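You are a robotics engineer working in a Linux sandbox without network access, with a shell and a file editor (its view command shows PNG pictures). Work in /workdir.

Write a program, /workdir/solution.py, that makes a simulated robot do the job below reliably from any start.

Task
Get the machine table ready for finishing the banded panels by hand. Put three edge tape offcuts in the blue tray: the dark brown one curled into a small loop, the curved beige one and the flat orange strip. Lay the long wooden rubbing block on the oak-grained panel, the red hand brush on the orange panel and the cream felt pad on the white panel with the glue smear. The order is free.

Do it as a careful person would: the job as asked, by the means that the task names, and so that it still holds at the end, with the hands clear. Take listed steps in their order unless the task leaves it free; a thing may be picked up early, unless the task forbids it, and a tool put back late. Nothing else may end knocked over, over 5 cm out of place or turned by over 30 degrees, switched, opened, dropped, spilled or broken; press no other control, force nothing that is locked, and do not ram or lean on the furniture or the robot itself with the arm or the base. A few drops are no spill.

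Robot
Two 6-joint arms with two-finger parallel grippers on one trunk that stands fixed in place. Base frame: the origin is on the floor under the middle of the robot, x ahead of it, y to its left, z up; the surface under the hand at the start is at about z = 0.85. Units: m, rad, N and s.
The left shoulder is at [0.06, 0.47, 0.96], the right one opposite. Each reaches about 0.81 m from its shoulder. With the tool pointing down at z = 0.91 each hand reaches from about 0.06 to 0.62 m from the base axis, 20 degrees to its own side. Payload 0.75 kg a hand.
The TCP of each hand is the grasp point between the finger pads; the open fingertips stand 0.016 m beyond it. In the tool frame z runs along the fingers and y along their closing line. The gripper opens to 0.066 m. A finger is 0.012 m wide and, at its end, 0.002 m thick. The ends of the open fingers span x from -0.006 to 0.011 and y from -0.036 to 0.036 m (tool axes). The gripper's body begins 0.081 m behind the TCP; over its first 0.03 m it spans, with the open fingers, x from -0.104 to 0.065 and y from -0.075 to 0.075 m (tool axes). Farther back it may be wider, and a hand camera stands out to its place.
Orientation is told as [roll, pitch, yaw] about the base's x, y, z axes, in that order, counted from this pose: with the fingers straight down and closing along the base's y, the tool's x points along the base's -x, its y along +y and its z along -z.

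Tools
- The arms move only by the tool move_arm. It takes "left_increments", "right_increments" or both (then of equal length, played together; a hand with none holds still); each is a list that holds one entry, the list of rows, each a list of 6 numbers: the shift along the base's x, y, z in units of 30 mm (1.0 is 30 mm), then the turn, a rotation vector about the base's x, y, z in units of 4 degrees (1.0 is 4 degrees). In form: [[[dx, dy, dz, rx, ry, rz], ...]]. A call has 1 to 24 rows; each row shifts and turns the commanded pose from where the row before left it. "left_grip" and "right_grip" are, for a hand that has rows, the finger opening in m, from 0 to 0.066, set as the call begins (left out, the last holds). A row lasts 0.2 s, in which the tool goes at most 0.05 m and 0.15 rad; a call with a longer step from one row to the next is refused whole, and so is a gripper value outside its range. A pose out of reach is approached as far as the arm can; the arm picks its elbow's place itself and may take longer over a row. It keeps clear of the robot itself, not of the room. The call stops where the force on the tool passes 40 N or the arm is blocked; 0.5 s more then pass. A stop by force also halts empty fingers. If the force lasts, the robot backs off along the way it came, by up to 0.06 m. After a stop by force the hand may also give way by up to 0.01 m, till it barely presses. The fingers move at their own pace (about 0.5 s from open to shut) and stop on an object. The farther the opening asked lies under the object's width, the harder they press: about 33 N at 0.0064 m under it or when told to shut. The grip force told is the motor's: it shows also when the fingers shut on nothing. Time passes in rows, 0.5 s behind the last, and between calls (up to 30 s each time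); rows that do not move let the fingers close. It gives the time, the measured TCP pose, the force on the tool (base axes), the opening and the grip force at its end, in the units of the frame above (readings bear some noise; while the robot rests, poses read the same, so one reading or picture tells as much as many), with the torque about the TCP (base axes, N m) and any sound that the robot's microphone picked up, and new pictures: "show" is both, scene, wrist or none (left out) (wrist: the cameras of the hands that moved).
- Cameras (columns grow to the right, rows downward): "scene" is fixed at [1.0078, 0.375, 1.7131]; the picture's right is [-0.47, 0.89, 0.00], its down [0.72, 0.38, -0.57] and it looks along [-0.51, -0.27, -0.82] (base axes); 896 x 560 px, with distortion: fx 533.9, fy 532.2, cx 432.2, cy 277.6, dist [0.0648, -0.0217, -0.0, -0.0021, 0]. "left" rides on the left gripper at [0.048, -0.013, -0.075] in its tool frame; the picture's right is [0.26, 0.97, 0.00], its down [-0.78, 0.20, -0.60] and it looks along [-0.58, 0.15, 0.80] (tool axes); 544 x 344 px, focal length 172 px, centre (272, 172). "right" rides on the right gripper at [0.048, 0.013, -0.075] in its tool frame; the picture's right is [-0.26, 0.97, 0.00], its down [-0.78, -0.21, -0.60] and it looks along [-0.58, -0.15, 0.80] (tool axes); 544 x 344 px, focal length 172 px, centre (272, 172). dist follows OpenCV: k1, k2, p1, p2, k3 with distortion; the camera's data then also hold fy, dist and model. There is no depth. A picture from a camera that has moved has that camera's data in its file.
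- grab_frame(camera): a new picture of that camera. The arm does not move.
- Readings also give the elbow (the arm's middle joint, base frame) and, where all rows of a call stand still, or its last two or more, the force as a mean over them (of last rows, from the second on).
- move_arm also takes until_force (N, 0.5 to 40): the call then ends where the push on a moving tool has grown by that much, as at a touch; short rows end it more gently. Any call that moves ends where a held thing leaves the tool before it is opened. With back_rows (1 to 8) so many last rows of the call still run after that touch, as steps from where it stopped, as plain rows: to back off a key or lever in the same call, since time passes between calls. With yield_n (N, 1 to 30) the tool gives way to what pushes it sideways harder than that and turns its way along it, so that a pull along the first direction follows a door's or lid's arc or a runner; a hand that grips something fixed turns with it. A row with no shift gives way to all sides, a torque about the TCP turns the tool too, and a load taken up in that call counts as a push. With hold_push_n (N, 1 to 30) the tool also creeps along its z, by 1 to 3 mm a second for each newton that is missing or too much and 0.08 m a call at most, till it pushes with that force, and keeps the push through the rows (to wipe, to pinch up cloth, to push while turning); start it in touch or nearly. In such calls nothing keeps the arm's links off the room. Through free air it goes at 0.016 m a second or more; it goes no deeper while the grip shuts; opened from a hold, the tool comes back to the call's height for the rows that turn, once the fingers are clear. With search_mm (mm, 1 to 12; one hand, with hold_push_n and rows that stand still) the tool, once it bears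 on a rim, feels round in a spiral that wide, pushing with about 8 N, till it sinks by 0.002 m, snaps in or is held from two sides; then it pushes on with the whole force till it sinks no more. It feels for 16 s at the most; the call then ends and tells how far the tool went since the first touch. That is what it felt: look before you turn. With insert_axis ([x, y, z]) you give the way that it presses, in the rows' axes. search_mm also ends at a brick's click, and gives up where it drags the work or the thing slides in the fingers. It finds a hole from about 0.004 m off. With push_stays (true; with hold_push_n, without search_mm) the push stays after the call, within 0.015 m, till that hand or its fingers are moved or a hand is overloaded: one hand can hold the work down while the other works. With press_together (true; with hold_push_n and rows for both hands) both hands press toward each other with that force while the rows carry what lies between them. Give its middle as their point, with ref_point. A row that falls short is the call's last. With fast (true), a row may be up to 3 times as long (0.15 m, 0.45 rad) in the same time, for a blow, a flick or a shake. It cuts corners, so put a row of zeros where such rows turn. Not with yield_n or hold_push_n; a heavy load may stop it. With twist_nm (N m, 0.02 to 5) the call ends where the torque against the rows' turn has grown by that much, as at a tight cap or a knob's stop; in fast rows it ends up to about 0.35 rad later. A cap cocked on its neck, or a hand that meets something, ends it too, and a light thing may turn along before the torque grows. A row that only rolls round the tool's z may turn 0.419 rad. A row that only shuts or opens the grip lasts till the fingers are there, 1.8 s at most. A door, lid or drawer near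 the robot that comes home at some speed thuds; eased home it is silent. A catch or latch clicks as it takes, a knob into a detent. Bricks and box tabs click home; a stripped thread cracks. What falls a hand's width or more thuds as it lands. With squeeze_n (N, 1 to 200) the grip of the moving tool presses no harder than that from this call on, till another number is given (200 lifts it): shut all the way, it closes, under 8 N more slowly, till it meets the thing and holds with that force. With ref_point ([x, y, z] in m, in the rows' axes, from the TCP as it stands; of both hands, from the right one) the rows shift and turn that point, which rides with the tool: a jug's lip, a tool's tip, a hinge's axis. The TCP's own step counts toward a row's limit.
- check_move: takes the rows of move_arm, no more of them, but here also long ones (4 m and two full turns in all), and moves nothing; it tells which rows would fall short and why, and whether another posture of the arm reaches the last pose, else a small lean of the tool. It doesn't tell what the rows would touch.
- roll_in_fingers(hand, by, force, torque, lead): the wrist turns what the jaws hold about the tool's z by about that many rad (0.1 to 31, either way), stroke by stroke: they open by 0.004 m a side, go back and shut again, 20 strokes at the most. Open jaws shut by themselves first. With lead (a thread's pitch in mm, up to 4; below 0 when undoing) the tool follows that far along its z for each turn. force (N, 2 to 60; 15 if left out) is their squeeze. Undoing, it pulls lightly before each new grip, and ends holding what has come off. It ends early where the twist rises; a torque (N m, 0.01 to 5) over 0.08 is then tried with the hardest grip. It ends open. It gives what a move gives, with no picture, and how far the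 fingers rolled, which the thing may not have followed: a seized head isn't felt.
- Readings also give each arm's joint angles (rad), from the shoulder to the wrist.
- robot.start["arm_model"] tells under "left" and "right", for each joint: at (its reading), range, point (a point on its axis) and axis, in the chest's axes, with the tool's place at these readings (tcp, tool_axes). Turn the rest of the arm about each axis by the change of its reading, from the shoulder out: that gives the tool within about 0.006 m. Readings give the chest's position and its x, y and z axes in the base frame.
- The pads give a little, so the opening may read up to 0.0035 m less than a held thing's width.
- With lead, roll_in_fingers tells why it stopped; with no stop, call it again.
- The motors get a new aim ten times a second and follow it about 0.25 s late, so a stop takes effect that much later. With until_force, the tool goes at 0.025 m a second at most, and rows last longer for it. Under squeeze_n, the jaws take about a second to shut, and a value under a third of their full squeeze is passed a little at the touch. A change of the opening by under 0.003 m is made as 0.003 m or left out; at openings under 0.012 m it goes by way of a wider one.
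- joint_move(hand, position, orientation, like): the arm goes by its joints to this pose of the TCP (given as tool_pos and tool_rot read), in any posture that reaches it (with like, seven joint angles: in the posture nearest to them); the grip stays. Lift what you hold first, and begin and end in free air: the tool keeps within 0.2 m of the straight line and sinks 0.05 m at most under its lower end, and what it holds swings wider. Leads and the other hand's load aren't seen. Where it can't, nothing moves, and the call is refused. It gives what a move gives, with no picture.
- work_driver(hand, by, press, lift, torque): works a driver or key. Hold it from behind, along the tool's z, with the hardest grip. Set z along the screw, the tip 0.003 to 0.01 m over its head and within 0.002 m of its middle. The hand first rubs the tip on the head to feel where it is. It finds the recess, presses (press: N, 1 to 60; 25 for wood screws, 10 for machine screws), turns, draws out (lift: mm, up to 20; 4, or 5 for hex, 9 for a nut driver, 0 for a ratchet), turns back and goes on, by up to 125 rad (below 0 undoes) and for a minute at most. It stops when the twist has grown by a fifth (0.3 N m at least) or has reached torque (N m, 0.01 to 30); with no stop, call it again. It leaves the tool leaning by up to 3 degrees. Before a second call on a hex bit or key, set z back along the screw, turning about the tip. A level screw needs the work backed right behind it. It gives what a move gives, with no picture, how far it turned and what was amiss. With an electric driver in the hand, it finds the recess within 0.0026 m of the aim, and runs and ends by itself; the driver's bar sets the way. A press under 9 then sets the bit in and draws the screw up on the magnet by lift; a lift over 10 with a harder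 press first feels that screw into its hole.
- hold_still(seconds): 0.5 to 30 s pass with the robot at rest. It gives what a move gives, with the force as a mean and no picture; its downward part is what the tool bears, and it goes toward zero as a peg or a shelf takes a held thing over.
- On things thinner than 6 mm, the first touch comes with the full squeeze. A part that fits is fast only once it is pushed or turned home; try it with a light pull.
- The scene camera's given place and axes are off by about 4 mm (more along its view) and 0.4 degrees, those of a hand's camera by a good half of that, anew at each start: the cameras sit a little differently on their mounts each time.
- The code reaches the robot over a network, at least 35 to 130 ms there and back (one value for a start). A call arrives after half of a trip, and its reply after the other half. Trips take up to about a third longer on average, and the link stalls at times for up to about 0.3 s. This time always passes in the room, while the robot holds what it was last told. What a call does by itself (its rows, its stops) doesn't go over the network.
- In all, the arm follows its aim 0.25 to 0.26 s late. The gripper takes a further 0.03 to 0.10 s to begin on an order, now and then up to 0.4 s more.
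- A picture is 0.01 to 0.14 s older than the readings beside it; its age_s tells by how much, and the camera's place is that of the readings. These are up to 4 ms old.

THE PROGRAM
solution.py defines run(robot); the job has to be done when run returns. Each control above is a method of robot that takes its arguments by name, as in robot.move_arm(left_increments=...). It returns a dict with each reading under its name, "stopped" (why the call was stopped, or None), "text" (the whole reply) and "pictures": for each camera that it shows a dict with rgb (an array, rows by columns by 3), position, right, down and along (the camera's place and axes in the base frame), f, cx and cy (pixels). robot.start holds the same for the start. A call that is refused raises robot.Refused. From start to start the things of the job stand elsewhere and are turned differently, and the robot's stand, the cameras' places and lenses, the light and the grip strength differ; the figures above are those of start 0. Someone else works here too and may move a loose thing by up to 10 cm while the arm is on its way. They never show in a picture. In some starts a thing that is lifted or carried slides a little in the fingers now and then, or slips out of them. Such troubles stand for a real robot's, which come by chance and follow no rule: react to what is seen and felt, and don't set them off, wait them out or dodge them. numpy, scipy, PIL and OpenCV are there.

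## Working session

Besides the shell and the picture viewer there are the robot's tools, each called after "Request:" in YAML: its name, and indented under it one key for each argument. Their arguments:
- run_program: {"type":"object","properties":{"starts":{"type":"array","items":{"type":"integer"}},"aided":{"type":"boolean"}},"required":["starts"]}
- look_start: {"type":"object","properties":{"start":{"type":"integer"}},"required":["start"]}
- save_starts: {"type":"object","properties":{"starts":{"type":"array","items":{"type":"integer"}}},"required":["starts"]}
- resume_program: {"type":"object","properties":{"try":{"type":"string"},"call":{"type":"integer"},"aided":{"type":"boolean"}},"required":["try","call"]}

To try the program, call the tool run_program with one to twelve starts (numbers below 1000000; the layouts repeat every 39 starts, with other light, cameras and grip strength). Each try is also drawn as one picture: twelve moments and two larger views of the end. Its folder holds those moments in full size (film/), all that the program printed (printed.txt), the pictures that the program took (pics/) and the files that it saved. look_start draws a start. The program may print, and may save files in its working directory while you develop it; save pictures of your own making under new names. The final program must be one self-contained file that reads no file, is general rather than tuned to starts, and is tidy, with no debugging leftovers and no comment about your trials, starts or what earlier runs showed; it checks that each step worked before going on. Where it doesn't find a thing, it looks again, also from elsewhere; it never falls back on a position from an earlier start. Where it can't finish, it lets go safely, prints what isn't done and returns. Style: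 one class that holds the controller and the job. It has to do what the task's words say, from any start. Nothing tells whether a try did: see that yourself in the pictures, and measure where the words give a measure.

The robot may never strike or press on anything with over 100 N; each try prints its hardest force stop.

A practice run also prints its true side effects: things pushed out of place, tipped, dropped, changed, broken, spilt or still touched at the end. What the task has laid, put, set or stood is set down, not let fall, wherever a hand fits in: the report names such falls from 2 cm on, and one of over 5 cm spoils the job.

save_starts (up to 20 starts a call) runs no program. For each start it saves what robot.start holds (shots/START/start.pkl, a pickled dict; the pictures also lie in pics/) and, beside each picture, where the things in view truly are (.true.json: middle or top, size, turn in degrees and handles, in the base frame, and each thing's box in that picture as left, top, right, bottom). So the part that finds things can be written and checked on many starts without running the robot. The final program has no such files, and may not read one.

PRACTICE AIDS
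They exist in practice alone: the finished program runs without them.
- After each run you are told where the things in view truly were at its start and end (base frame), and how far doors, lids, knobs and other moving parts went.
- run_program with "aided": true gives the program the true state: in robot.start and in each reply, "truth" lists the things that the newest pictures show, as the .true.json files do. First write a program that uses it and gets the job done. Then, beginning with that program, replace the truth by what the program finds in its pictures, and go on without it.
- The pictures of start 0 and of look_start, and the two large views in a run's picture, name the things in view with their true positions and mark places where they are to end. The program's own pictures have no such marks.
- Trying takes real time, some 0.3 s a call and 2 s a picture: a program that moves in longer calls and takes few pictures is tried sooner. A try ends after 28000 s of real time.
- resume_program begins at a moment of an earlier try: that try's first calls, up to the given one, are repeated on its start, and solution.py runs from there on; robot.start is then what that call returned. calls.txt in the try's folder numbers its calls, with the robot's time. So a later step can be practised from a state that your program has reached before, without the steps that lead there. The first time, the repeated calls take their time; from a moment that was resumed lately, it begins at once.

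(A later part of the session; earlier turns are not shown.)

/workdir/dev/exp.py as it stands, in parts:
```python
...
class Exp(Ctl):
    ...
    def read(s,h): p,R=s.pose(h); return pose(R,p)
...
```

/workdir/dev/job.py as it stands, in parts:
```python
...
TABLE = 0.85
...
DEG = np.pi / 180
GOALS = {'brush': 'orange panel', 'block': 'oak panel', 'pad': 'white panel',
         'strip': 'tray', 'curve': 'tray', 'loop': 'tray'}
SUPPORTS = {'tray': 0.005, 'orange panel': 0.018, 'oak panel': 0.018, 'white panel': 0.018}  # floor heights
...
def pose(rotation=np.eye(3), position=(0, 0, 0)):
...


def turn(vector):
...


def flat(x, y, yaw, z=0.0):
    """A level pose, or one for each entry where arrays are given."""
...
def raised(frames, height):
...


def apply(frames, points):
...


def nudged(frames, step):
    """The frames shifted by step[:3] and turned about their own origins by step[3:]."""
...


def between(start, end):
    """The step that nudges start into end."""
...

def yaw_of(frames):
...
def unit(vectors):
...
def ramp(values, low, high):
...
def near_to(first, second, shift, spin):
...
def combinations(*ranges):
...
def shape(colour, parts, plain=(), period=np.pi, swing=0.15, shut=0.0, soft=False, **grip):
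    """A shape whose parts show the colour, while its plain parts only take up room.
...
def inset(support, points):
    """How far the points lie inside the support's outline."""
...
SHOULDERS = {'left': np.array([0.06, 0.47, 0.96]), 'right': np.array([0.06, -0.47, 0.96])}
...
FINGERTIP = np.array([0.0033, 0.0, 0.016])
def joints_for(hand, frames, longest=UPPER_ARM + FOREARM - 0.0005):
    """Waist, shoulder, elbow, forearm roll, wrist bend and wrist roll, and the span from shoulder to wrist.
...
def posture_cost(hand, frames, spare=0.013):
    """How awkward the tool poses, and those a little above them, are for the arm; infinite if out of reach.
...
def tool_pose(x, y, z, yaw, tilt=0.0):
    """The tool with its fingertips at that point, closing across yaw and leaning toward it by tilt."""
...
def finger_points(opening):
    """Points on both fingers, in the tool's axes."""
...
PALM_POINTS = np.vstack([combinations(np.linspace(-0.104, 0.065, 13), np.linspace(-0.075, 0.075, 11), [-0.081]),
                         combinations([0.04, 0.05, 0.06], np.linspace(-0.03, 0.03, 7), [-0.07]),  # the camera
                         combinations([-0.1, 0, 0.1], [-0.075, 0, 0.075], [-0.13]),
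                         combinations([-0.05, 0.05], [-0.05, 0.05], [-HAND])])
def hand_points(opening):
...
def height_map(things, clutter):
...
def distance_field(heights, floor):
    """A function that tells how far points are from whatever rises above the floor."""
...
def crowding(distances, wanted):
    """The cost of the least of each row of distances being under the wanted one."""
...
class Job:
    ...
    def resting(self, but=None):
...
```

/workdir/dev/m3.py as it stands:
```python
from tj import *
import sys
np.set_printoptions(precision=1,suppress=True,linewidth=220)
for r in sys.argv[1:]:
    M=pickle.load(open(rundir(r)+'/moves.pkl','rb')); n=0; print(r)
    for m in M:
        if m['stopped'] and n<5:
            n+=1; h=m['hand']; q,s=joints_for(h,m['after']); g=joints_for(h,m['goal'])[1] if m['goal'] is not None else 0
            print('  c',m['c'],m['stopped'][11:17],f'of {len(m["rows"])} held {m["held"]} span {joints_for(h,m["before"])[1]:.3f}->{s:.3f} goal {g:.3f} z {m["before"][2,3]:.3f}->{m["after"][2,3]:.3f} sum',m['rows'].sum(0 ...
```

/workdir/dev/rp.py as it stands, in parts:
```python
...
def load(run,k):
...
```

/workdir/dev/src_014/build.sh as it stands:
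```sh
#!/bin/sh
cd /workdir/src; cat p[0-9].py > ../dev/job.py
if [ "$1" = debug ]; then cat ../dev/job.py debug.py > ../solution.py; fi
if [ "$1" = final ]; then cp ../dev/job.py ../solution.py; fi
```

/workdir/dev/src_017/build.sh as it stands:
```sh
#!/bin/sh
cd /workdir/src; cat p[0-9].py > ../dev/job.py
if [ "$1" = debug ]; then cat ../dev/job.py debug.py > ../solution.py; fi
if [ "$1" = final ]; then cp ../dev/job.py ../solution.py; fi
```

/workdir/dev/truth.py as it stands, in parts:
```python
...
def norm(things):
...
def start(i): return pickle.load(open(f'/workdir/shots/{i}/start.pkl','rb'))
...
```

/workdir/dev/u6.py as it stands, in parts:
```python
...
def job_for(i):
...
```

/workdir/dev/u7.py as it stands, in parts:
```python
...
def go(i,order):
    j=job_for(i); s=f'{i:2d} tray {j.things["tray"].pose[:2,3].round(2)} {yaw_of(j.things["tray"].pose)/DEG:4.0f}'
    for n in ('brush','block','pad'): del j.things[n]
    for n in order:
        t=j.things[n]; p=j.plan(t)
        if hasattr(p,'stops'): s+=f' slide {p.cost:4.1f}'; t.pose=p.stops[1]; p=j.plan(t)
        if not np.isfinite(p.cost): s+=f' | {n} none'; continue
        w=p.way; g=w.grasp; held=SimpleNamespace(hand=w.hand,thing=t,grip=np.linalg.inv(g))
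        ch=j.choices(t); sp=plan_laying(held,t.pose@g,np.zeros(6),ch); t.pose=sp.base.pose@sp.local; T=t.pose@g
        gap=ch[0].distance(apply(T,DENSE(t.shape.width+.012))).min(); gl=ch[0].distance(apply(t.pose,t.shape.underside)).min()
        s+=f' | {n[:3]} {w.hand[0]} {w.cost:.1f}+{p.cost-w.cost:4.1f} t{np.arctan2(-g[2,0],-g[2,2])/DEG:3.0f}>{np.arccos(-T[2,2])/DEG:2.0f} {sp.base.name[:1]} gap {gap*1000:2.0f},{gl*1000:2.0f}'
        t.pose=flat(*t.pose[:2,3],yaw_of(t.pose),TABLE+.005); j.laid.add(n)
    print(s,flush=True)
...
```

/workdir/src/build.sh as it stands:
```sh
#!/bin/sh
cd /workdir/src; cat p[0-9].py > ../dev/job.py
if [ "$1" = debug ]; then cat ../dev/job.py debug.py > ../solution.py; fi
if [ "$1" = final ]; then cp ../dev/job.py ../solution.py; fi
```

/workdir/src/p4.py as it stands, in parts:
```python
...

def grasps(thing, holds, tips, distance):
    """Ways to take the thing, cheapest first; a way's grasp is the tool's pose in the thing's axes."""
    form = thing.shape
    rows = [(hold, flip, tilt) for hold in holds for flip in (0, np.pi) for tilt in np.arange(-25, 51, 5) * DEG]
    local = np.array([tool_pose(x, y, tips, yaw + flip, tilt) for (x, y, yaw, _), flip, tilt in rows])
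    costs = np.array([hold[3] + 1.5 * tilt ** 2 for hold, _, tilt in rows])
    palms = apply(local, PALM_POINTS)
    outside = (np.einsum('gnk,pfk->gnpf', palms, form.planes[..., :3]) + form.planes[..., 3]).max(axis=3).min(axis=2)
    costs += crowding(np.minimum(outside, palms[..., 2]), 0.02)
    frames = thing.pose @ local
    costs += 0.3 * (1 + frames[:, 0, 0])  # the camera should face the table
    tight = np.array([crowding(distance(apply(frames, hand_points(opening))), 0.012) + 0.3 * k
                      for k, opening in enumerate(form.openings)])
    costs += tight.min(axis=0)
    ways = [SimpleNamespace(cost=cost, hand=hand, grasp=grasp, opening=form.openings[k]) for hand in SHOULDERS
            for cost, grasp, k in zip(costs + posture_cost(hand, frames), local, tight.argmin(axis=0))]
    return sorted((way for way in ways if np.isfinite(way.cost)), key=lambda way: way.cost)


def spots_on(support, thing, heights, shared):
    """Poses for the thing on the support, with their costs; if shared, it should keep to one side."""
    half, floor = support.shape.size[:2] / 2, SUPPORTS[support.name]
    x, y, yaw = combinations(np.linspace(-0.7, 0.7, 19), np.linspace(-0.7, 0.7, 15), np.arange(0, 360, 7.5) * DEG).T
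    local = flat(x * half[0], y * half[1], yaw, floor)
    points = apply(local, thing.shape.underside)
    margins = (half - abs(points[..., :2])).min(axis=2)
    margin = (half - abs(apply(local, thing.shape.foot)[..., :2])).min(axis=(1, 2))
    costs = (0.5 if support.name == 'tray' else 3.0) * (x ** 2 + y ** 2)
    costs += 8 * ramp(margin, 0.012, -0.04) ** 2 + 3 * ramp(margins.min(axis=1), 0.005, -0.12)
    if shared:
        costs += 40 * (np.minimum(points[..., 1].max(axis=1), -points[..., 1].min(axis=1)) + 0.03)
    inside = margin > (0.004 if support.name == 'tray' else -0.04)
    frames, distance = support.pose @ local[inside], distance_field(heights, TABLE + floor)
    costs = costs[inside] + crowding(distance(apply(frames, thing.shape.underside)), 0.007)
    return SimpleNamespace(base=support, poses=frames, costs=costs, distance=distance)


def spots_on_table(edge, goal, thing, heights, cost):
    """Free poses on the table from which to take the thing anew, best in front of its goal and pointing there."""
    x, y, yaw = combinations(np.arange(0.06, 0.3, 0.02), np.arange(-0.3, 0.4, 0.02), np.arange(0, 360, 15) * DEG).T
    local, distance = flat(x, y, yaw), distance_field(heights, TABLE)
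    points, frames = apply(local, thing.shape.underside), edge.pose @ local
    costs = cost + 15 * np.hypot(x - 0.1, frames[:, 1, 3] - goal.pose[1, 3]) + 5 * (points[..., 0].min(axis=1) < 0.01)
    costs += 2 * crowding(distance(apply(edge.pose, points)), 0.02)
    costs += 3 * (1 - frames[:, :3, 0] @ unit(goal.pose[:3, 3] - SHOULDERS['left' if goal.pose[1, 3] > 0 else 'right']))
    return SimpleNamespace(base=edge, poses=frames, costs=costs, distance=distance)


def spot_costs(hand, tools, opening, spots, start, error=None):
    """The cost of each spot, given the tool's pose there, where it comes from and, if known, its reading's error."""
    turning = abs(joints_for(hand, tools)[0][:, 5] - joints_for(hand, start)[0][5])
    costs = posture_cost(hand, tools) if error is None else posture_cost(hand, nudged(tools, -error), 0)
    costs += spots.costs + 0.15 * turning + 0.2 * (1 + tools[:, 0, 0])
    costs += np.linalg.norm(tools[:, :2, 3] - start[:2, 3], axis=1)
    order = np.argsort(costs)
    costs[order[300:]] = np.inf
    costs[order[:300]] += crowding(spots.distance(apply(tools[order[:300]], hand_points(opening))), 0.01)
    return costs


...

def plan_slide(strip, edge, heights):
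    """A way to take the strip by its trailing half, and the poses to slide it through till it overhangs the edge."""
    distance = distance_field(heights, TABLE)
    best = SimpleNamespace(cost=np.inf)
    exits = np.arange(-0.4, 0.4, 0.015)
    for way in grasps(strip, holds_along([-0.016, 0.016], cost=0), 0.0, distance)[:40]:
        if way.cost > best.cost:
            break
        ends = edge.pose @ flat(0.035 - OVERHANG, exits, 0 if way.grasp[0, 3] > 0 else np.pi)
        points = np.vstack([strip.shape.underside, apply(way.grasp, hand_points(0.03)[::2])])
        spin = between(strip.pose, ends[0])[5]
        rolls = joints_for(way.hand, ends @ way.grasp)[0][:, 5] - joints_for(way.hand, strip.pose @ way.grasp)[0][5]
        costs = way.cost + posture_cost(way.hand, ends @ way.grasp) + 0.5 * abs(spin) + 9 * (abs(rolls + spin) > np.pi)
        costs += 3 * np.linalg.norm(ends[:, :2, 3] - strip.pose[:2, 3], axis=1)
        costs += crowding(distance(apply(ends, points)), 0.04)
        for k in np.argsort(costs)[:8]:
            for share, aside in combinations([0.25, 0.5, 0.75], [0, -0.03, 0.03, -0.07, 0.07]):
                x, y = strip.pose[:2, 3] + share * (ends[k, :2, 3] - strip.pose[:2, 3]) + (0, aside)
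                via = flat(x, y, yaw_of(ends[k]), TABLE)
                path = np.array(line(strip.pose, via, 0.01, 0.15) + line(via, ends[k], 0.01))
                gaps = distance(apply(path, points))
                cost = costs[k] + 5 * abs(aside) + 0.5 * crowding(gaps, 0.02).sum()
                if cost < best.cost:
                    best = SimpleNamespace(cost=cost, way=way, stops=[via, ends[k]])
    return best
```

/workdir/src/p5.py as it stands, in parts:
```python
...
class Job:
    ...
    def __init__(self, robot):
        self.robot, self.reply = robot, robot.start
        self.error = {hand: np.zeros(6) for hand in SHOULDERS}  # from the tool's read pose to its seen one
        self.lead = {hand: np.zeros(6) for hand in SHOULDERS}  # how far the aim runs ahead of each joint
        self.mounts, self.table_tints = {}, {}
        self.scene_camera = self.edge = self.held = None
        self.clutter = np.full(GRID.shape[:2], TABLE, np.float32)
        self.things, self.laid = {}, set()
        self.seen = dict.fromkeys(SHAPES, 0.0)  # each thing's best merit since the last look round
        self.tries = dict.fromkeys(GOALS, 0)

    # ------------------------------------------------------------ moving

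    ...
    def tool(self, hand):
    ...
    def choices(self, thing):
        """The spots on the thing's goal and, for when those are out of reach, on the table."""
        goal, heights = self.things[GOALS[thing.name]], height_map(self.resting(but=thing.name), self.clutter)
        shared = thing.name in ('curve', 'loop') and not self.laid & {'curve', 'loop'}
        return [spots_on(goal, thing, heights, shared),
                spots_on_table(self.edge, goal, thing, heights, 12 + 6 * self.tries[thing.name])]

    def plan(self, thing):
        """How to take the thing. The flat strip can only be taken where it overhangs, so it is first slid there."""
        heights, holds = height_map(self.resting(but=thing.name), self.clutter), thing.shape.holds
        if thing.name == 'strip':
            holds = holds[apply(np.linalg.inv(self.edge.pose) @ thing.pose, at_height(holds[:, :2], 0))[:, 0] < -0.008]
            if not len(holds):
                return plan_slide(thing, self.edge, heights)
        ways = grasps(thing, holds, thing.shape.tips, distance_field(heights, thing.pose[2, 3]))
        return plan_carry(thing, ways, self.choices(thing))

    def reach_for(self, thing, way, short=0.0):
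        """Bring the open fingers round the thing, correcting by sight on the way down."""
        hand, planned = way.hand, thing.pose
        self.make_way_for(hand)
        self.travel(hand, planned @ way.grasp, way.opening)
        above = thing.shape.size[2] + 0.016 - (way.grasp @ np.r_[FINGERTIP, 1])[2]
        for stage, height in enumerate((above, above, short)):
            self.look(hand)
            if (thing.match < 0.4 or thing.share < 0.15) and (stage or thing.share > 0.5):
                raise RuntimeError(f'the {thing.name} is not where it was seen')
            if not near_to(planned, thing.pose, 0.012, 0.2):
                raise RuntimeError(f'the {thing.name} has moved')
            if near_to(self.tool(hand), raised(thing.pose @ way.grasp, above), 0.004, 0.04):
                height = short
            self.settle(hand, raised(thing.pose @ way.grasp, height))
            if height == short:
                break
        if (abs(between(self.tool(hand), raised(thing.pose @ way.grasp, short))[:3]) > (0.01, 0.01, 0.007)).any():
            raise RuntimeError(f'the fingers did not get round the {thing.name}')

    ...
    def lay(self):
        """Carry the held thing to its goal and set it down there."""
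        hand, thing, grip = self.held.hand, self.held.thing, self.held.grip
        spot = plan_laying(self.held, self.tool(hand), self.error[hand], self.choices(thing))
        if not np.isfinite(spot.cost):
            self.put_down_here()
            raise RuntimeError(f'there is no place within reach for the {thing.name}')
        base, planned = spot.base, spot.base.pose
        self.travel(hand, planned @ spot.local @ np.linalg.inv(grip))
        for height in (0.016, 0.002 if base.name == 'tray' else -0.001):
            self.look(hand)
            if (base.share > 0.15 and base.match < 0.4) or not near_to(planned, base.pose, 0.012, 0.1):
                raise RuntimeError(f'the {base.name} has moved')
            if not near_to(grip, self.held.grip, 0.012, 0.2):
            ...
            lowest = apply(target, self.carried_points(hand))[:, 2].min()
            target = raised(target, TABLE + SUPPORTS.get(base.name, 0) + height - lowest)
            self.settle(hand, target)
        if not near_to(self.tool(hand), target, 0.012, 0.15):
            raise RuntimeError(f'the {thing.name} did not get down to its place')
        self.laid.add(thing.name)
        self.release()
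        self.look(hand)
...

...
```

```bash
cd /workdir/src; python - <<'E'
def sub(f,a,b):
    s=open(f).read(); assert s.count(a)==1,(f,a,s.count(a))
    open(f,'w').write(s.replace(a,b))
s=open('p4.py').read()
a=s.index('def spots_on(support'); b=s.index('def spots_on_table')
s=s[:a]+'''def spots_on(support, thing, heights, shared):
    """Poses for the thing on the support, with their costs; if shared, it should keep to one side.

    In the tray, a pose may lie a little above the floor so that the hand stays clear of the rim.
    """
    half, floor, walled = support.shape.size[:2] / 2, SUPPORTS[support.name], support.name == 'tray'
    x, y, yaw = combinations(np.linspace(-0.7, 0.7, 19), np.linspace(-0.7, 0.7, 15), np.arange(0, 360, 7.5) * DEG).T
    local = flat(x * half[0], y * half[1], yaw, floor)
    points = apply(local, thing.shape.underside)
    margin = (half - abs(apply(local, thing.shape.foot)[..., :2])).min(axis=(1, 2))
    costs = (0.5 if walled else 3.0) * (x ** 2 + y ** 2) + 8 * ramp(margin, 0.012, -0.04) ** 2
    costs += 3 * ramp((half - abs(points[..., :2])).min(axis=(1, 2)), 0.005, -0.12)
    if shared:
        costs += 40 * (np.minimum(points[..., 1].max(axis=1), -points[..., 1].min(axis=1)) + 0.03)
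    inside = margin > (0.004 if walled else -0.04)
    frames, distance = support.pose @ local[inside], distance_field(heights, TABLE + floor)
    costs = costs[inside] + crowding(distance(apply(frames, thing.shape.underside)), 0.007)
    lifts = (0.003, 0.008, 0.013) if walled else (0.0,)
    return SimpleNamespace(base=support, poses=np.vstack([raised(frames, lift) for lift in lifts]), distance=distance,
                           costs=np.concatenate([costs + 5000 * lift ** 2 for lift in lifts]))


'''+s[b:]
a=s.index('def spot_costs'); b=s.index('def plan_slide')
s=s[:a]+'''def best_spot(hand, spots, grasp, opening, start, bound, error=None):
    """The cost and pose of the cheapest spot, if it is under the bound, for a tool that comes from start."""
    tools = spots.poses @ grasp
    turning = abs(joints_for(hand, tools)[0][:, 5] - joints_for(hand, start)[0][5])
    costs = posture_cost(hand, tools) if error is None else posture_cost(hand, nudged(tools, -error), 0)
    costs += spots.costs + 0.15 * turning + 0.2 * (1 + tools[:, 0, 0])
    costs += np.linalg.norm(tools[:, :2, 3] - start[:2, 3], axis=1)
    best, points = (np.inf, None), hand_points(opening)
    for batch in np.array_split(np.argsort(costs), len(costs) // 200 + 1)[:12]:
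        if costs[batch[0]] < min(bound, best[0]):
            full = costs[batch] + 1.5 * crowding(spots.distance(apply(tools[batch], points)), 0.012)
            best = min(best, (full.min(), spots.poses[batch[full.argmin()]]), key=lambda spot: spot[0])
    return best


def plan_carry(thing, ways, choices):
    """The cheapest of the ways to take the thing, counting the best spot among the choices that it allows."""
    best = SimpleNamespace(cost=np.inf)
    for spots in choices:
        for way in ways:
            if way.cost + spots.costs.min() < best.cost:
                cost = way.cost + best_spot(way.hand, spots, way.grasp, thing.shape.openings[-1],
                                            thing.pose @ way.grasp, best.cost - way.cost)[0]
                if cost < best.cost:
                    best = SimpleNamespace(cost=cost, way=way)
    return best


def plan_laying(held, tool, error, choices):
    """The best spot for a held thing: its base, its floor and the thing's pose in the base's axes, pitched if need be."""
    best = SimpleNamespace(cost=np.inf)
    form, grasp = held.thing.shape, np.linalg.inv(held.grip)
    for spots in choices:
        for pitch in np.array([0, 4, -4, 8, -8, 15, -15, 25, -25, 40, -40, 60, -60]) * DEG:
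            pitched = pose(turn(pitch * grasp[:3, 1]))
            lowest = apply(pitched, np.vstack(form.solids))[:, 2].min()
            pitched = raised(pitched, -min(lowest, apply(pitched @ grasp, FINGERTIP[None])[0, 2]))
            extra = 200 * apply(pitched, form.foot)[:, 2].max()
            extra += 5 * crowding(apply(pitched @ grasp, PALM_POINTS)[:, 2], 0.012)
            cost, frame = best_spot(held.hand, spots, pitched @ grasp, form.openings[-1], tool, best.cost - extra, error)
            if cost + extra < best.cost:
                best = SimpleNamespace(cost=cost + extra, base=spots.base, floor=frame[2, 3],
                                       local=np.linalg.inv(spots.base.pose) @ frame @ pitched)
    return best


'''+s[b:]
open('p4.py','w').write(s)
sub('p5.py',"for height in (0.016, 0.002 if base.name == 'tray' else -0.001):","for height in (0.016, -0.001):")
sub('p5.py',"TABLE + SUPPORTS.get(base.name, 0) + height - lowest","spot.floor + height - lowest")
E
./build.sh debug; cd ../dev; sed -i "s/np.arccos(-T\[2,2\])/np.arccos(min(-T[2,2],1))/; s/ gap {gap/ +{(sp.floor-.855)*1000:2.0f} gap {gap/" u7.py
export OMP_NUM_THREADS=1 OPENBLAS_NUM_THREADS=1; time (python u7.py strip,curve,loop 1 2 3 5 8 11 15 16 17 21 > /tmp/a.txt &  python u7.py strip,curve,loop 22 26 27 28 29 33 35 37 38 0 > /tmp/b.txt; wait); cat /tmp/a.txt /tmp/b.txt | cut -c1-3,27-
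```

```text
 1  slide  1.7 | str r 0.2+ 0.7 t 20>20 t + 3 gap  8, 7 | cur r 0.3+ 1.3 t 20>20 t + 3 gap 10, 7 | loo l 1.4+ 1.1 t 35>35 t + 8 gap  8, 7
 2 lide  1.1 | str r 0.6+ 3.3 t 30>30 t + 8 gap  4,16 | cur l 0.8+ 2.7 t 35>35 t + 3 gap 10,10 | loo l 1.1+ 1.9 t 30>30 t + 8 gap  7, 7
 3 lide  2.2 | str r 0.6+ 2.4 t 30>30 t + 8 gap  4, 7 | cur l 0.0+ 1.3 t  5> 5 t + 3 gap 10, 7 | loo l 0.3+ 0.7 t -0> 0 t + 3 gap 15, 7
 5  slide  4.6 | str r 0.1+ 0.9 t 15>15 t + 3 gap 13,16 | cur r 1.2+ 1.3 t-20>20 t + 3 gap 10, 7 | loo l 1.6+ 4.9 t 40>40 t +13 gap  4, 7
 8 lide  4.0 | str r 0.6+ 1.8 t 30>30 t + 8 gap  4, 7 | cur l 0.5+ 1.8 t 25>25 t + 3 gap 13, 7 | loo l 1.2+ 0.9 t 30>30 t + 3 gap  7, 7
11 lide  1.1 | str r 0.6+ 2.3 t 30>30 t + 8 gap  4, 7 | cur l 0.5+ 1.8 t 30>30 t + 3 gap 13, 7 | loo l 0.7+ 0.5 t 20>20 t + 3 gap 12, 7
15  slide  1.3 | str r 0.2+ 0.9 t 20>20 t + 3 gap  8, 7 | cur r 0.8+ 1.4 t-20>20 t + 3 gap 13,10 | loo l 0.8+ 2.5 t 30>30 t + 3 gap  4, 7
16 lide  1.0 | str r 0.6+ 3.5 t 30>30 t + 8 gap  4,36 | cur r 1.2+ 3.1 t 40>40 t + 3 gap  5, 7 | loo r 1.4+ 1.3 t 35>35 t + 8 gap  8, 7
17  slide  7.5 | str r 0.2+ 1.3 t 20>20 t + 3 gap  8, 7 | cur r 1.1+ 1.7 t-20>20 t + 3 gap 10,10 | loo l 1.7+ 4.2 t 40>40 t +13 gap  8, 4
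21  slide  2.6 | str r 0.2+ 0.8 t 20>20 t + 3 gap  8, 7 | cur r 0.4+ 1.3 t 20>20 t + 3 gap 13,14 | loo l 0.8+ 2.4 t 35>35 t + 8 gap  8, 4
22 lide  3.2 | str r 0.6+ 1.8 t 30>30 t + 8 gap  4, 7 | cur l 0.6+ 2.1 t-25>25 t + 3 gap 13,13 | loo l 1.1+ 0.8 t 30>30 t + 3 gap  4, 7
26 lide  1.9 | str r 0.6+ 3.0 t 30>30 t + 8 gap  4,20 | cur l 0.3+ 0.9 t  5> 5 t + 3 gap 10, 7 | loo l 0.3+ 0.5 t  5> 5 t + 3 gap 11, 7
27  slide  2.3 | str r 0.1+ 0.6 t 10>10 t + 3 gap 10,20 | cur r 0.2+ 1.3 t-15>15 t + 3 gap  7, 7 | loo l 1.5+ 3.2 t 40>40 t + 8 gap  4, 7
28  slide  1.0 | str r 0.1+ 0.4 t 10>10 t + 3 gap 10,22 | cur r 0.1+ 1.3 t 15>15 t + 3 gap 10, 7 | loo l 0.6+ 1.0 t 30>30 t + 3 gap  4, 7
29  slide  1.4 | str r 0.4+ 2.3 t 25>25 t + 3 gap  4,10 | cur r 0.7+ 1.7 t 30>30 t + 3 gap  4,13 | loo l 1.8+ 3.5 t 40>40 t +13 gap  8, 7
33 lide  9.7 | str r 0.2+ 1.9 t 20>20 t + 3 gap  8,16 | cur l 0.7+ 1.7 t 30>30 t + 3 gap  8,14 | loo l 1.0+ 0.7 t 30>30 t + 3 gap  4, 7
35 lide  0.9 | str r 0.6+ 2.1 t 30>30 t + 8 gap  4, 8 | cur l 0.4+ 1.2 t-20>20 t + 3 gap 14, 7 | loo l 1.0+ 0.6 t 25>25 t + 3 gap 12, 7
37  slide  2.0 | str r 0.4+ 2.3 t 25>25 t + 3 gap  4,10 | cur r 1.0+ 2.5 t 35>35 t + 3 gap 10, 7 | loo l 1.1+ 2.4 t 35>35 t + 8 gap  8, 7
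38 lide  6.5 | str r 0.6+ 2.9 t 30>30 t + 8 gap  4,16 | cur r 0.6+ 2.1 t 30>30 t + 3 gap  4, 7 | loo l 1.3+ 1.9 t 35>35 t + 8 gap  8, 4
 0  slide  1.1 | str r 0.1+ 0.4 t 10>10 t + 3 gap 10,22 | cur r 0.7+ 1.0 t 25>25 t + 3 gap 13, 7 | loo l 0.6+ 0.9 t 30>30 t + 3 gap  4, 7
real	1m27.208s
user	2m40.732s
sys	0m6.353s
```

```bash
cd /workdir/dev; export OMP_NUM_THREADS=1 OPENBLAS_NUM_THREADS=1; python m3.py 18:69 18:48 18:41;  grep -B6 -A1 'RECOVER' ../runs/018_start69/log.txt | cut -c1-200; grep -B7 'RECOVER' ../runs/018_start48/log.txt | cut -c1-200;  grep -B9 'did not come along' ../runs/018_start47/log.txt | cut -c1-200; python - <<'E'
from tj import *
import glob
np.set_printoptions(precision=1,suppress=True,linewidth=220)
for d in sorted(glob.glob('/workdir/runs/01[78]_*')):
    M=pickle.load(open(d+'/moves.pkl','rb'))
    for k,m in enumerate(M):
        if m['options'].get('hold_push_n') and m['options'].get('squeeze_n'):
            p=M[k-1]; T=nudged(m['before'],m['error']); tips=apply(T,finger_points(.04)); n=len(tips)//2
            print(d[-11:],m['hand'][0],'F',p['F'],m['F'],'dz',(between(p['before'],p['after'])[:3]*1000),between(m['before'],m['after'])[:3]*1000,'tips',(np.array([tips[:n,2].min(),tips[n:,2].min()])-TABLE)*1000,'STOP' if m['stopped'] else '')
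E
```

```text
18:69
  c 86 row 1  of 4 held None span 0.409->0.409 goal 0.000 z 0.868->0.868 sum [0. 0. 0.] F [2.1, 0.7, 1.1]
18:48
  c 141 row 1  of 1 held loop span 0.587->0.583 goal 0.585 z 0.946->0.940 sum [-5.9  0.6 20.5] F [-11.2, 12.2, -3.0]
18:41
  c 132 row 1  of 3 held None span 0.448->0.448 goal 0.000 z 0.862->0.863 sum [0. 0. 0.] F [-3.0, -3.4, 0.5]
PLAN strip c78 cost 0.3 (0.0) right at [19.3 0.0] tilt -0 open 0.04 [('[323.3 -217.8]', 1), ('[239.9 -220.2]', 1)]
  #25 c81 r t129 z0.976 err[4.7 -5.6 -3.5][-3.8 -1.4 0.2] d3.8 tra:.93/.3 oak:1.00/.4 whi:1.00/.5 blo:.98/.4 pad:.87/.3 str:1.00/1.0
    settle x1 miss[-0.8 -1.3 -1.0][-0.1 -0.0 -0.5] F[0.9, 2.1, 6.6]
  #26 c83 r t133 z0.882 err[2.8 -4.6 -3.8][-3.7 -0.9 1.1] d2.1 oak:1.00/.3 blo:.98/.3 str:1.00/1.0
    settle x1 miss[-0.3 0.3 0.9][0.0 0.2 0.2] F[2.7, 1.4, 5.9]
    closed 0.0347 0.1
RECOVER c 86 stopped in row 1 (right hand): the force on the tool passed its limit at 40 N (the readings are from after the stop); the commanded pose is now the measured one stopped in row 1 (right ha
SURVEY
  #41 c133 l t215 z0.898 err[-4.0 8.5 -2.6][0.3 0.8 -0.5] d0.4 ora:.71/.4 bru:.84/.2<9> loo:.94/.8<8>
    settle x3 miss[0.3 -0.5 -1.3][0.1 -0.1 -0.3] F[0.5, -0.9, -8.1]
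    closed 0.0065 33.2
  #42 c139 l t222 z0.898 err[-4.0 8.5 -2.6][0.3 0.8 -0.5] d0.0 dgrip[-1.1 0.0 -2.0][-1.0 -0.5 0.7] w0.0065 loo:.89/.3<9>
      load true tilt 5 z [0.876, 0.901] | mine tilt 1 z 0.879 0.898
LAY loop c 139
    force [-22.9, 24.8, -4.3] c 140 span 0.587
RECOVER c 141 stopped in row 1 (left hand): the force on the tool passed its limit at 40 N (the readings are from after the stop); the commanded pose is now the measured one stopped in row 1 (left han
PLAN strip c91 cost 3.9 (1.2) right at [-17.1 0.0] tilt 30 open 0.034 [('[357.0 -206.8]', -180), ('[238.0 -160.0]', -180)]
  #25 c94 r t148 z0.971 err[0.5 -8.7 -4.6][0.5 1.9 -0.5] d5.8 tra:.94/.3 oak:1.00/.3 whi:1.00/.4 blo:.90/.7 pad:.75/.2 str:1.00/.8
    settle x2 miss[0.3 -0.5 -0.2][0.2 0.1 -0.2] F[-10.2, -10.6, 1.2]
  #26 c97 r t152 z0.883 err[3.1 -12.5 -4.1][0.2 2.0 -1.0] d4.7 tra:.69/.2 blo:.99/.7 str:.98/1.0
    settle x1 miss[-0.7 -0.3 0.1][0.1 -0.0 0.0] F[2.9, 2.0, 5.7]
    closed 0.0218 6.3
  #27 c103 r t166 z0.861 err[3.1 -12.5 -4.1][0.2 2.0 -1.0] d0.0 w0.0218 str:.32/.5<16>
      load true tilt 3 z [0.85, 0.853] | mine tilt 4 z 0.842 0.848
      overhang -102.2
RECOVER c 106 None the strip did not come along
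017_start11 r F [-8.0, -4.8, 11.6] [1.7, 1.5, 11.3] dz [ 0.1  0.1 -1.4] [ 4.4 -0.3  0.3] tips [-0.5 -0.7] 
017_start13 l F [-19.5, 19.3, 7.5] [-14.2, 15.4, 9.6] dz [ 1.3 -1.2  0.1] [ 9.1 -1.9 -0.2] tips [0.4 0.2] 
017_start15 r F [-7.5, -5.2, 12.4] [-9.7, -5.7, 10.1] dz [ 0.6 -0.3 -2.9] [ 3.2  0.4 -0.2] tips [-1.1 -1. ] 
017_start16 r F [1.3, 2.0, 14.0] [11.2, 6.2, 10.5] dz [ 0.5  0.  -2.1] [2.4 1.4 0.5] tips [-0.5 -0.4] 
/017_start2 r F [-18.4, -14.0, 10.3] [-10.2, -8.5, 8.5] dz [1.8 2.5 0. ] [4.1 0.4 0. ] tips [0.4 0.1] 
017_start26 r F [4.7, 6.7, 16.9] [-0.4, -0.3, 10.3] dz [ 0.8 -0.8 -2.6] [1.4 0.6 0. ] tips [-1.2 -1.4] 
017_start29 r F [-9.4, -3.9, 11.3] [-14.8, -7.6, 10.0] dz [ 0.5  0.2 -0.6] [ 3.9  0.7 -0.3] tips [0.4 0.5] 
017_start30 r F [0.3, 0.2, 17.8] [-1.7, -0.7, 1.0] dz [-0.1 -0.1 -2.7] [ 0.4 -4.6  0. ] tips [-0.1 -0.4] STOP
017_start30 r F [1.1, 1.5, 16.4] [-0.4, -0.4, 11.6] dz [ 0.2  0.1 -2.5] [0.2 0.  0.1] tips [-0.7 -0.8] 
017_start35 r F [3.3, 7.3, 17.4] [0.2, 0.6, 10.1] dz [ 0.6  0.  -3. ] [ 2.4 -0.7 -0.1] tips [-0.2 -0.3] 
/017_start9 r F [2.8, 3.2, 17.5] [-5.3, -1.9, 7.9] dz [ 0.2 -0.9 -3.2] [-0.2 -0.6  0.2] tips [-0.4 -0.6] 
018_start41 r F [-9.8, -7.4, 10.9] [-3.4, -1.1, 9.9] dz [ 0.5  0.6 -0.8] [2.9 1.9 0. ] tips [0.8 0.7] 
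018_start42 r F [-1.4, -3.7, 11.9] [-2.4, -3.8, 9.4] dz [ 1.   0.5 -0.9] [-1.   2.7  0.1] tips [0.5 0.5] 
018_start45 r F [-1.5, -0.9, 10.2] [-6.3, -4.1, 9.8] dz [ 0.   0.2 -0.4] [2.  0.8 0.2] tips [0.1 0.1] 
018_start46 r F [-5.0, -1.4, 14.3] [0.5, 0.9, 9.7] dz [ 0.8  0.1 -2.1] [ 3.  -0.9  0. ] tips [-1.  -1.3] 
018_start47 r F [-11.5, -12.0, 11.1] [-7.5, -8.5, 9.2] dz [-0.4  0.7 -1.1] [ 3.4  3.6 -0.2] tips [-0.4 -0.3] 
018_start47 r F [2.8, 3.4, 19.9] [2.1, 0.1, 10.7] dz [ 0.7  0.4 -4.6] [ 1.  -1.4 -0.1] tips [-2.1 -2.3] 
018_start48 r F [2.3, 2.5, 18.2] [-0.1, -0.1, 12.9] dz [ 0.6  0.1 -3.1] [0.5 0.4 0.1] tips [-0.9 -1.2] 
018_start49 r F [3.1, -1.6, 14.9] [-1.1, -0.9, 9.7] dz [ 0.3  0.4 -2.9] [-0.9  2.5  0.3] tips [-1.  -0.9] 
018_start51 r F [-18.0, -14.0, 9.4] [-9.8, -9.3, 9.1] dz [ 0.2 -0.1 -1. ] [5.4 2.1 0.2] tips [-0.5 -0.4] 
018_start55 r F [-17.9, -8.4, 11.7] [-10.9, -7.6, 8.7] dz [1.3 1.1 0.1] [ 5.5 -0.3 -0.1] tips [1.4 1. ] 
018_start65 r F [0.8, -2.5, 8.0] [6.4, 5.0, 10.4] dz [-0.4 -0.2  0.1] [-3.4  3.  -0.1] tips [3.8 3.7] 
018_start68 r F [-12.5, -7.2, 11.2] [-6.6, -2.6, 8.6] dz [-0.2  0.2 -2.1] [2.7 3.6 0.2] tips [-0.4 -0.3] 
018_start69 r F [3.8, 0.0, 20.0] [2.1, 0.7, 1.1] dz [ 0.3  0.9 -5. ] [ 0.5 -0.9  0.3] tips [-2.1 -2.2] STOP
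018_start69 r F [2.4, 2.3, 21.6] [-1.8, -2.5, 9.2] dz [ 0.5  0.6 -4.7] [ 0.  -1.2  0.3] tips [-2.4 -2.5] 
```

```bash
cd /workdir/src; python - <<'E'
def sub(f,a,b):
    s=open(f).read(); assert s.count(a)==1,(f,a,s.count(a))
    open(f,'w').write(s.replace(a,b))
sub('p4.py','''def grasps(thing, holds, tips, distance):
''','''def wariness(frames, tried):
    """The cost of the frames being much like those that were tried before."""
    costs = np.zeros(len(frames))
    for other in tried:
        shifts, spins = np.sum((frames - other)[:, :3, 3] ** 2, axis=1), np.sum((frames - other)[:, :3, :3] ** 2, axis=(1, 2))
        costs += 2 * np.exp(-shifts / 0.02 ** 2 - spins / 0.35 ** 2)
    return costs


def grasps(thing, holds, tips, distance, tried):
''')
sub('p4.py','''    costs += 0.3 * (1 + frames[:, 0, 0])  # the camera should face the table
''','''    costs += wariness(frames, tried) + 0.3 * (1 + frames[:, 0, 0])  # the camera should face the table
''')
sub('p4.py','def plan_slide(strip, edge, heights):','def plan_slide(strip, edge, heights, tried):')
sub('p4.py','cost=0), 0.0, distance)[:40]','cost=0), 0.0, distance, tried)[:40]')
sub('p5.py','plan_slide(thing, self.edge, heights)','plan_slide(thing, self.edge, heights, self.tried)')
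sub('p5.py','distance_field(heights, thing.pose[2, 3]))','distance_field(heights, thing.pose[2, 3]), self.tried)')
sub('p5.py','''        return [spots_on(goal, thing, heights, shared),
                spots_on_table(self.edge, goal, thing, heights, 12 + 6 * self.tries[thing.name])]
''','''        spots = spots_on(goal, thing, heights, shared)
        spots.costs += wariness(spots.poses, self.tried)
        return [spots, spots_on_table(self.edge, goal, thing, heights, 12 + 6 * self.tries[thing.name])]
''')
sub('p5.py','''        self.tries = dict.fromkeys(GOALS, 0)
''','''        self.tries = dict.fromkeys(GOALS, 0)
        self.tried = []  # where the tool was sent to take a thing, and where things would not go down
''')
sub('p5.py','''        if (abs(between(self.tool(hand), raised(thing.pose @ way.grasp, short))''','''        self.tried.append(thing.pose @ way.grasp)
        if (abs(between(self.tool(hand), raised(thing.pose @ way.grasp, short))''')
sub('p5.py','''        if not near_to(self.tool(hand), target, 0.012, 0.15):
''','''        if not near_to(self.tool(hand), target, 0.012, 0.15):
            self.tried.append(base.pose @ spot.local)
''')
E
./build.sh debug; cd ../dev; export OMP_NUM_THREADS=1 OPENBLAS_NUM_THREADS=1; python v3.py 18:41 26 27 33 34; python v3.py 18:42 33 34;  cat > u8.py <<'E'
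from u6 import *
for i in map(int,sys.argv[1:]):
    j=job_for(i); b=j.things['brush']
    for n in ('block','pad','loop','curve','strip'): del j.things[n]
    for k in range(3):
        p=j.plan(b); w=p.way; g=w.grasp; held=SimpleNamespace(hand=w.hand,thing=b,grip=np.linalg.inv(g)); j.tries['brush']+=1
        sp=plan_laying(held,b.pose@g,np.array([-.005,0.003,-.008,0,0.,0]),j.choices(b)); b.pose=sp.base.pose@sp.local
        print(i,f' {w.hand[0]} {w.cost:.1f}+{p.cost-w.cost:.1f} x{g[0,3]:.3f} t{np.arctan2(-g[2,0],-g[2,2])/DEG:.0f} {sp.base.name[:3]} {sp.cost:.1f} {(sp.local[:2,3]*1000).round()} {yaw_of(sp.local)/DEG:.0f} span {joints_for(w.hand,raised(b.pose@g,.04))[1]:.3f} margin {inset(j.things["orange panel"],apply(b.pose,b.shape.foot)).min():.3f}')
        if sp.base.name!='edge': break
E
python u8.py 2 9 16 29
```

```text
26 right str:1.00/.8 
27 right str:.97/.9 
33 right str:.97/.8 
34 right str:.73/.8 
33 right str:.98/.8 
34 right str:.75/.8 
2  l 2.5+8.2 x0.089 t50 ora 7.7 [-35. -42.] 90 span 0.578 margin -0.008
9  l 0.5+13.2 x0.028 t-0 edg 19.2 [140. 140.] -30 span 0.512 margin -0.284
9  l 9.7+6.9 x-0.007 t50 ora 6.5 [-12.  60.] -90 span 0.566 margin 0.009
16  l 2.7+8.6 x-0.004 t30 ora 8.2 [-93. -60.] 68 span 0.576 margin 0.008
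29  l 4.5+5.2 x0.089 t50 ora 4.7 [35. 17.] -45 span 0.573 margin -0.005
```

```bash
cd /workdir/dev; export OMP_NUM_THREADS=1 OPENBLAS_NUM_THREADS=1; cat > u9.py <<'E'
from u6 import *
for i in map(int,sys.argv[1:]):
    j=job_for(i); b=j.things['brush']; print('layout',i)
    for n in ('block','pad','loop','curve','strip'): del j.things[n]
    sp=j.choices(b)[0]; H=height_map(j.resting(but='brush'),j.clutter); D=distance_field(H,TABLE)
    R=[]
    for x in (-.003,.01,.025,.04,.055,.07,.085,.1,.115):
      for flip in (0,np.pi):
        for t in (30,35,40,45,50,55):
            g=tool_pose(x,0,.042,flip,t*DEG); c,fr=best_spot('left',sp,g,.048,b.pose@g,np.inf)
            palms=apply(g,PALM_POINTS); pl=b.shape.planes
            out=(np.einsum('nk,pfk->npf',palms,pl[...,:3])+pl[...,3]).max(axis=2).min(axis=1)
            if c<12: R.append((c,f'x{x:.3f} flip{flip:.0f} t{t} lay {c:.1f} self {np.minimum(out,palms[:,2]).min()*1000:.0f}mm pick posture {posture_cost("left",b.pose@g):.1f} gap {D(apply(b.pose@g,hand_points(.048))).min()*1000:.0f} q {joints_for("left",raised(b.pose@g,.04))[0].round(2)} margin {inset(j.things["orange panel"],apply(fr,b.shape.foot)).min():.3f}'))
    for c,s in sorted(R): print(s)
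E
python u9.py 9
```

```text
layout 9
x0.115 flip3 t55 lay 5.9 self 48mm pick posture 0.8 gap -2 q [ 0.07  0.41  1.8  -1.17  1.04  2.02] margin -0.008
x-0.003 flip0 t55 lay 6.0 self -8mm pick posture inf gap 22 q [-0.67  1.36  0.08  0.74  2.43 -2.18] margin 0.009
x0.115 flip3 t50 lay 6.2 self 46mm pick posture 0.6 gap -2 q [ 0.04  0.39  1.77 -1.06  1.    1.9 ] margin -0.008
x0.100 flip3 t55 lay 6.4 self 38mm pick posture 0.8 gap -2 q [ 0.03  0.42  1.79 -1.18  1.01  2.  ] margin -0.008
x0.010 flip0 t55 lay 6.7 self -8mm pick posture inf gap 34 q [-0.66  1.36  0.08  0.75  2.42 -2.17] margin 0.009
x-0.003 flip0 t50 lay 6.8 self -8mm pick posture inf gap 37 q [-0.66  1.34  0.08  0.66  2.39 -2.23] margin 0.009
x0.100 flip3 t50 lay 7.3 self 40mm pick posture 0.6 gap -2 q [ 0.01  0.4   1.75 -1.07  0.98  1.88] margin -0.008
x0.085 flip3 t55 lay 7.3 self 29mm pick posture 0.8 gap -2 q [-0.    0.43  1.77 -1.19  0.98  1.98] margin -0.008
x0.115 flip3 t45 lay 7.3 self 51mm pick posture 0.4 gap 4 q [ 0.01  0.38  1.74 -0.94  0.98  1.79] margin -0.008
x0.010 flip0 t50 lay 7.9 self -8mm pick posture inf gap 49 q [-0.65  1.34  0.08  0.67  2.38 -2.21] margin 0.009
x0.085 flip3 t50 lay 8.5 self 28mm pick posture 0.6 gap -2 q [-0.03  0.42  1.73 -1.07  0.95  1.85] margin -0.016
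x0.070 flip3 t55 lay 8.6 self 14mm pick posture 0.8 gap -2 q [-0.04  0.45  1.74 -1.2   0.96  1.95] margin -0.016
x0.025 flip0 t55 lay 8.6 self -9mm pick posture inf gap 46 q [-0.65  1.36  0.08  0.76  2.41 -2.15] margin 0.009
x0.100 flip3 t45 lay 8.6 self 41mm pick posture 0.4 gap -2 q [-0.03  0.39  1.72 -0.94  0.96  1.76] margin -0.016
x0.115 flip3 t40 lay 9.1 self 47mm pick posture 0.3 gap 10 q [-0.02  0.37  1.7  -0.82  0.97  1.66] margin -0.025
x0.070 flip3 t50 lay 11.2 self 13mm pick posture 0.6 gap -2 q [-0.07  0.43  1.71 -1.08  0.93  1.83] margin -0.033
x0.055 flip3 t55 lay 11.3 self 5mm pick posture 0.9 gap -2 q [-0.08  0.46  1.72 -1.21  0.93  1.93] margin -0.033
x0.085 flip3 t45 lay 11.3 self 26mm pick posture 0.4 gap -2 q [-0.06  0.41  1.7  -0.94  0.94  1.73] margin -0.033
x0.100 flip3 t40 lay 11.5 self 38mm pick posture 0.3 gap 4 q [-0.06  0.38  1.68 -0.82  0.95  1.63] margin -0.033
```

```bash
cd /workdir/src; python - <<'E'
def sub(f,a,b):
    s=open(f).read(); assert s.count(a)==1,(f,a,s.count(a))
    open(f,'w').write(s.replace(a,b))
sub('p4.py','''    """Free poses on the table from which to take the thing anew, best in front of its goal and pointing there."""''','''    """Free poses on the table from which to take the thing anew, best with a leaning grip that reaches far."""''')
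sub('p4.py','''    costs += 3 * (1 - frames[:, :3, 0] @ unit(goal.pose[:3, 3] - SHOULDERS['left' if goal.pose[1, 3] > 0 else 'right']))
''','''    x, y, yaw, _ = thing.shape.holds[-1]
    tools = frames @ tool_pose(x, y, thing.shape.tips, yaw + np.pi, 50 * DEG)
    costs += np.minimum(posture_cost('left' if goal.pose[1, 3] > 0 else 'right', tools), 5)
    costs += crowding(distance(apply(tools, PALM_POINTS[::4])), 0.04)
''')
E
./build.sh debug; cd ../dev; export OMP_NUM_THREADS=1 OPENBLAS_NUM_THREADS=1; time python u8.py 2 9 16 29
```

```text
2  l 2.5+8.2 x0.089 t50 ora 7.7 [-35. -42.] 90 span 0.578 margin -0.008
9  l 0.4+12.8 x0.029 t-5 edg 18.8 [100. 140.] 60 span 0.449 margin -0.324
9  l 2.8+8.6 x0.089 t50 ora 8.1 [ -0. -34.] 90 span 0.576 margin -0.016
16  l 2.7+8.6 x-0.004 t30 ora 8.2 [-93. -60.] 68 span 0.576 margin 0.008
29  l 4.5+5.2 x0.089 t50 ora 4.7 [35. 17.] -45 span 0.573 margin -0.005
real	0m9.665s
user	0m9.196s
sys	0m0.468s
```

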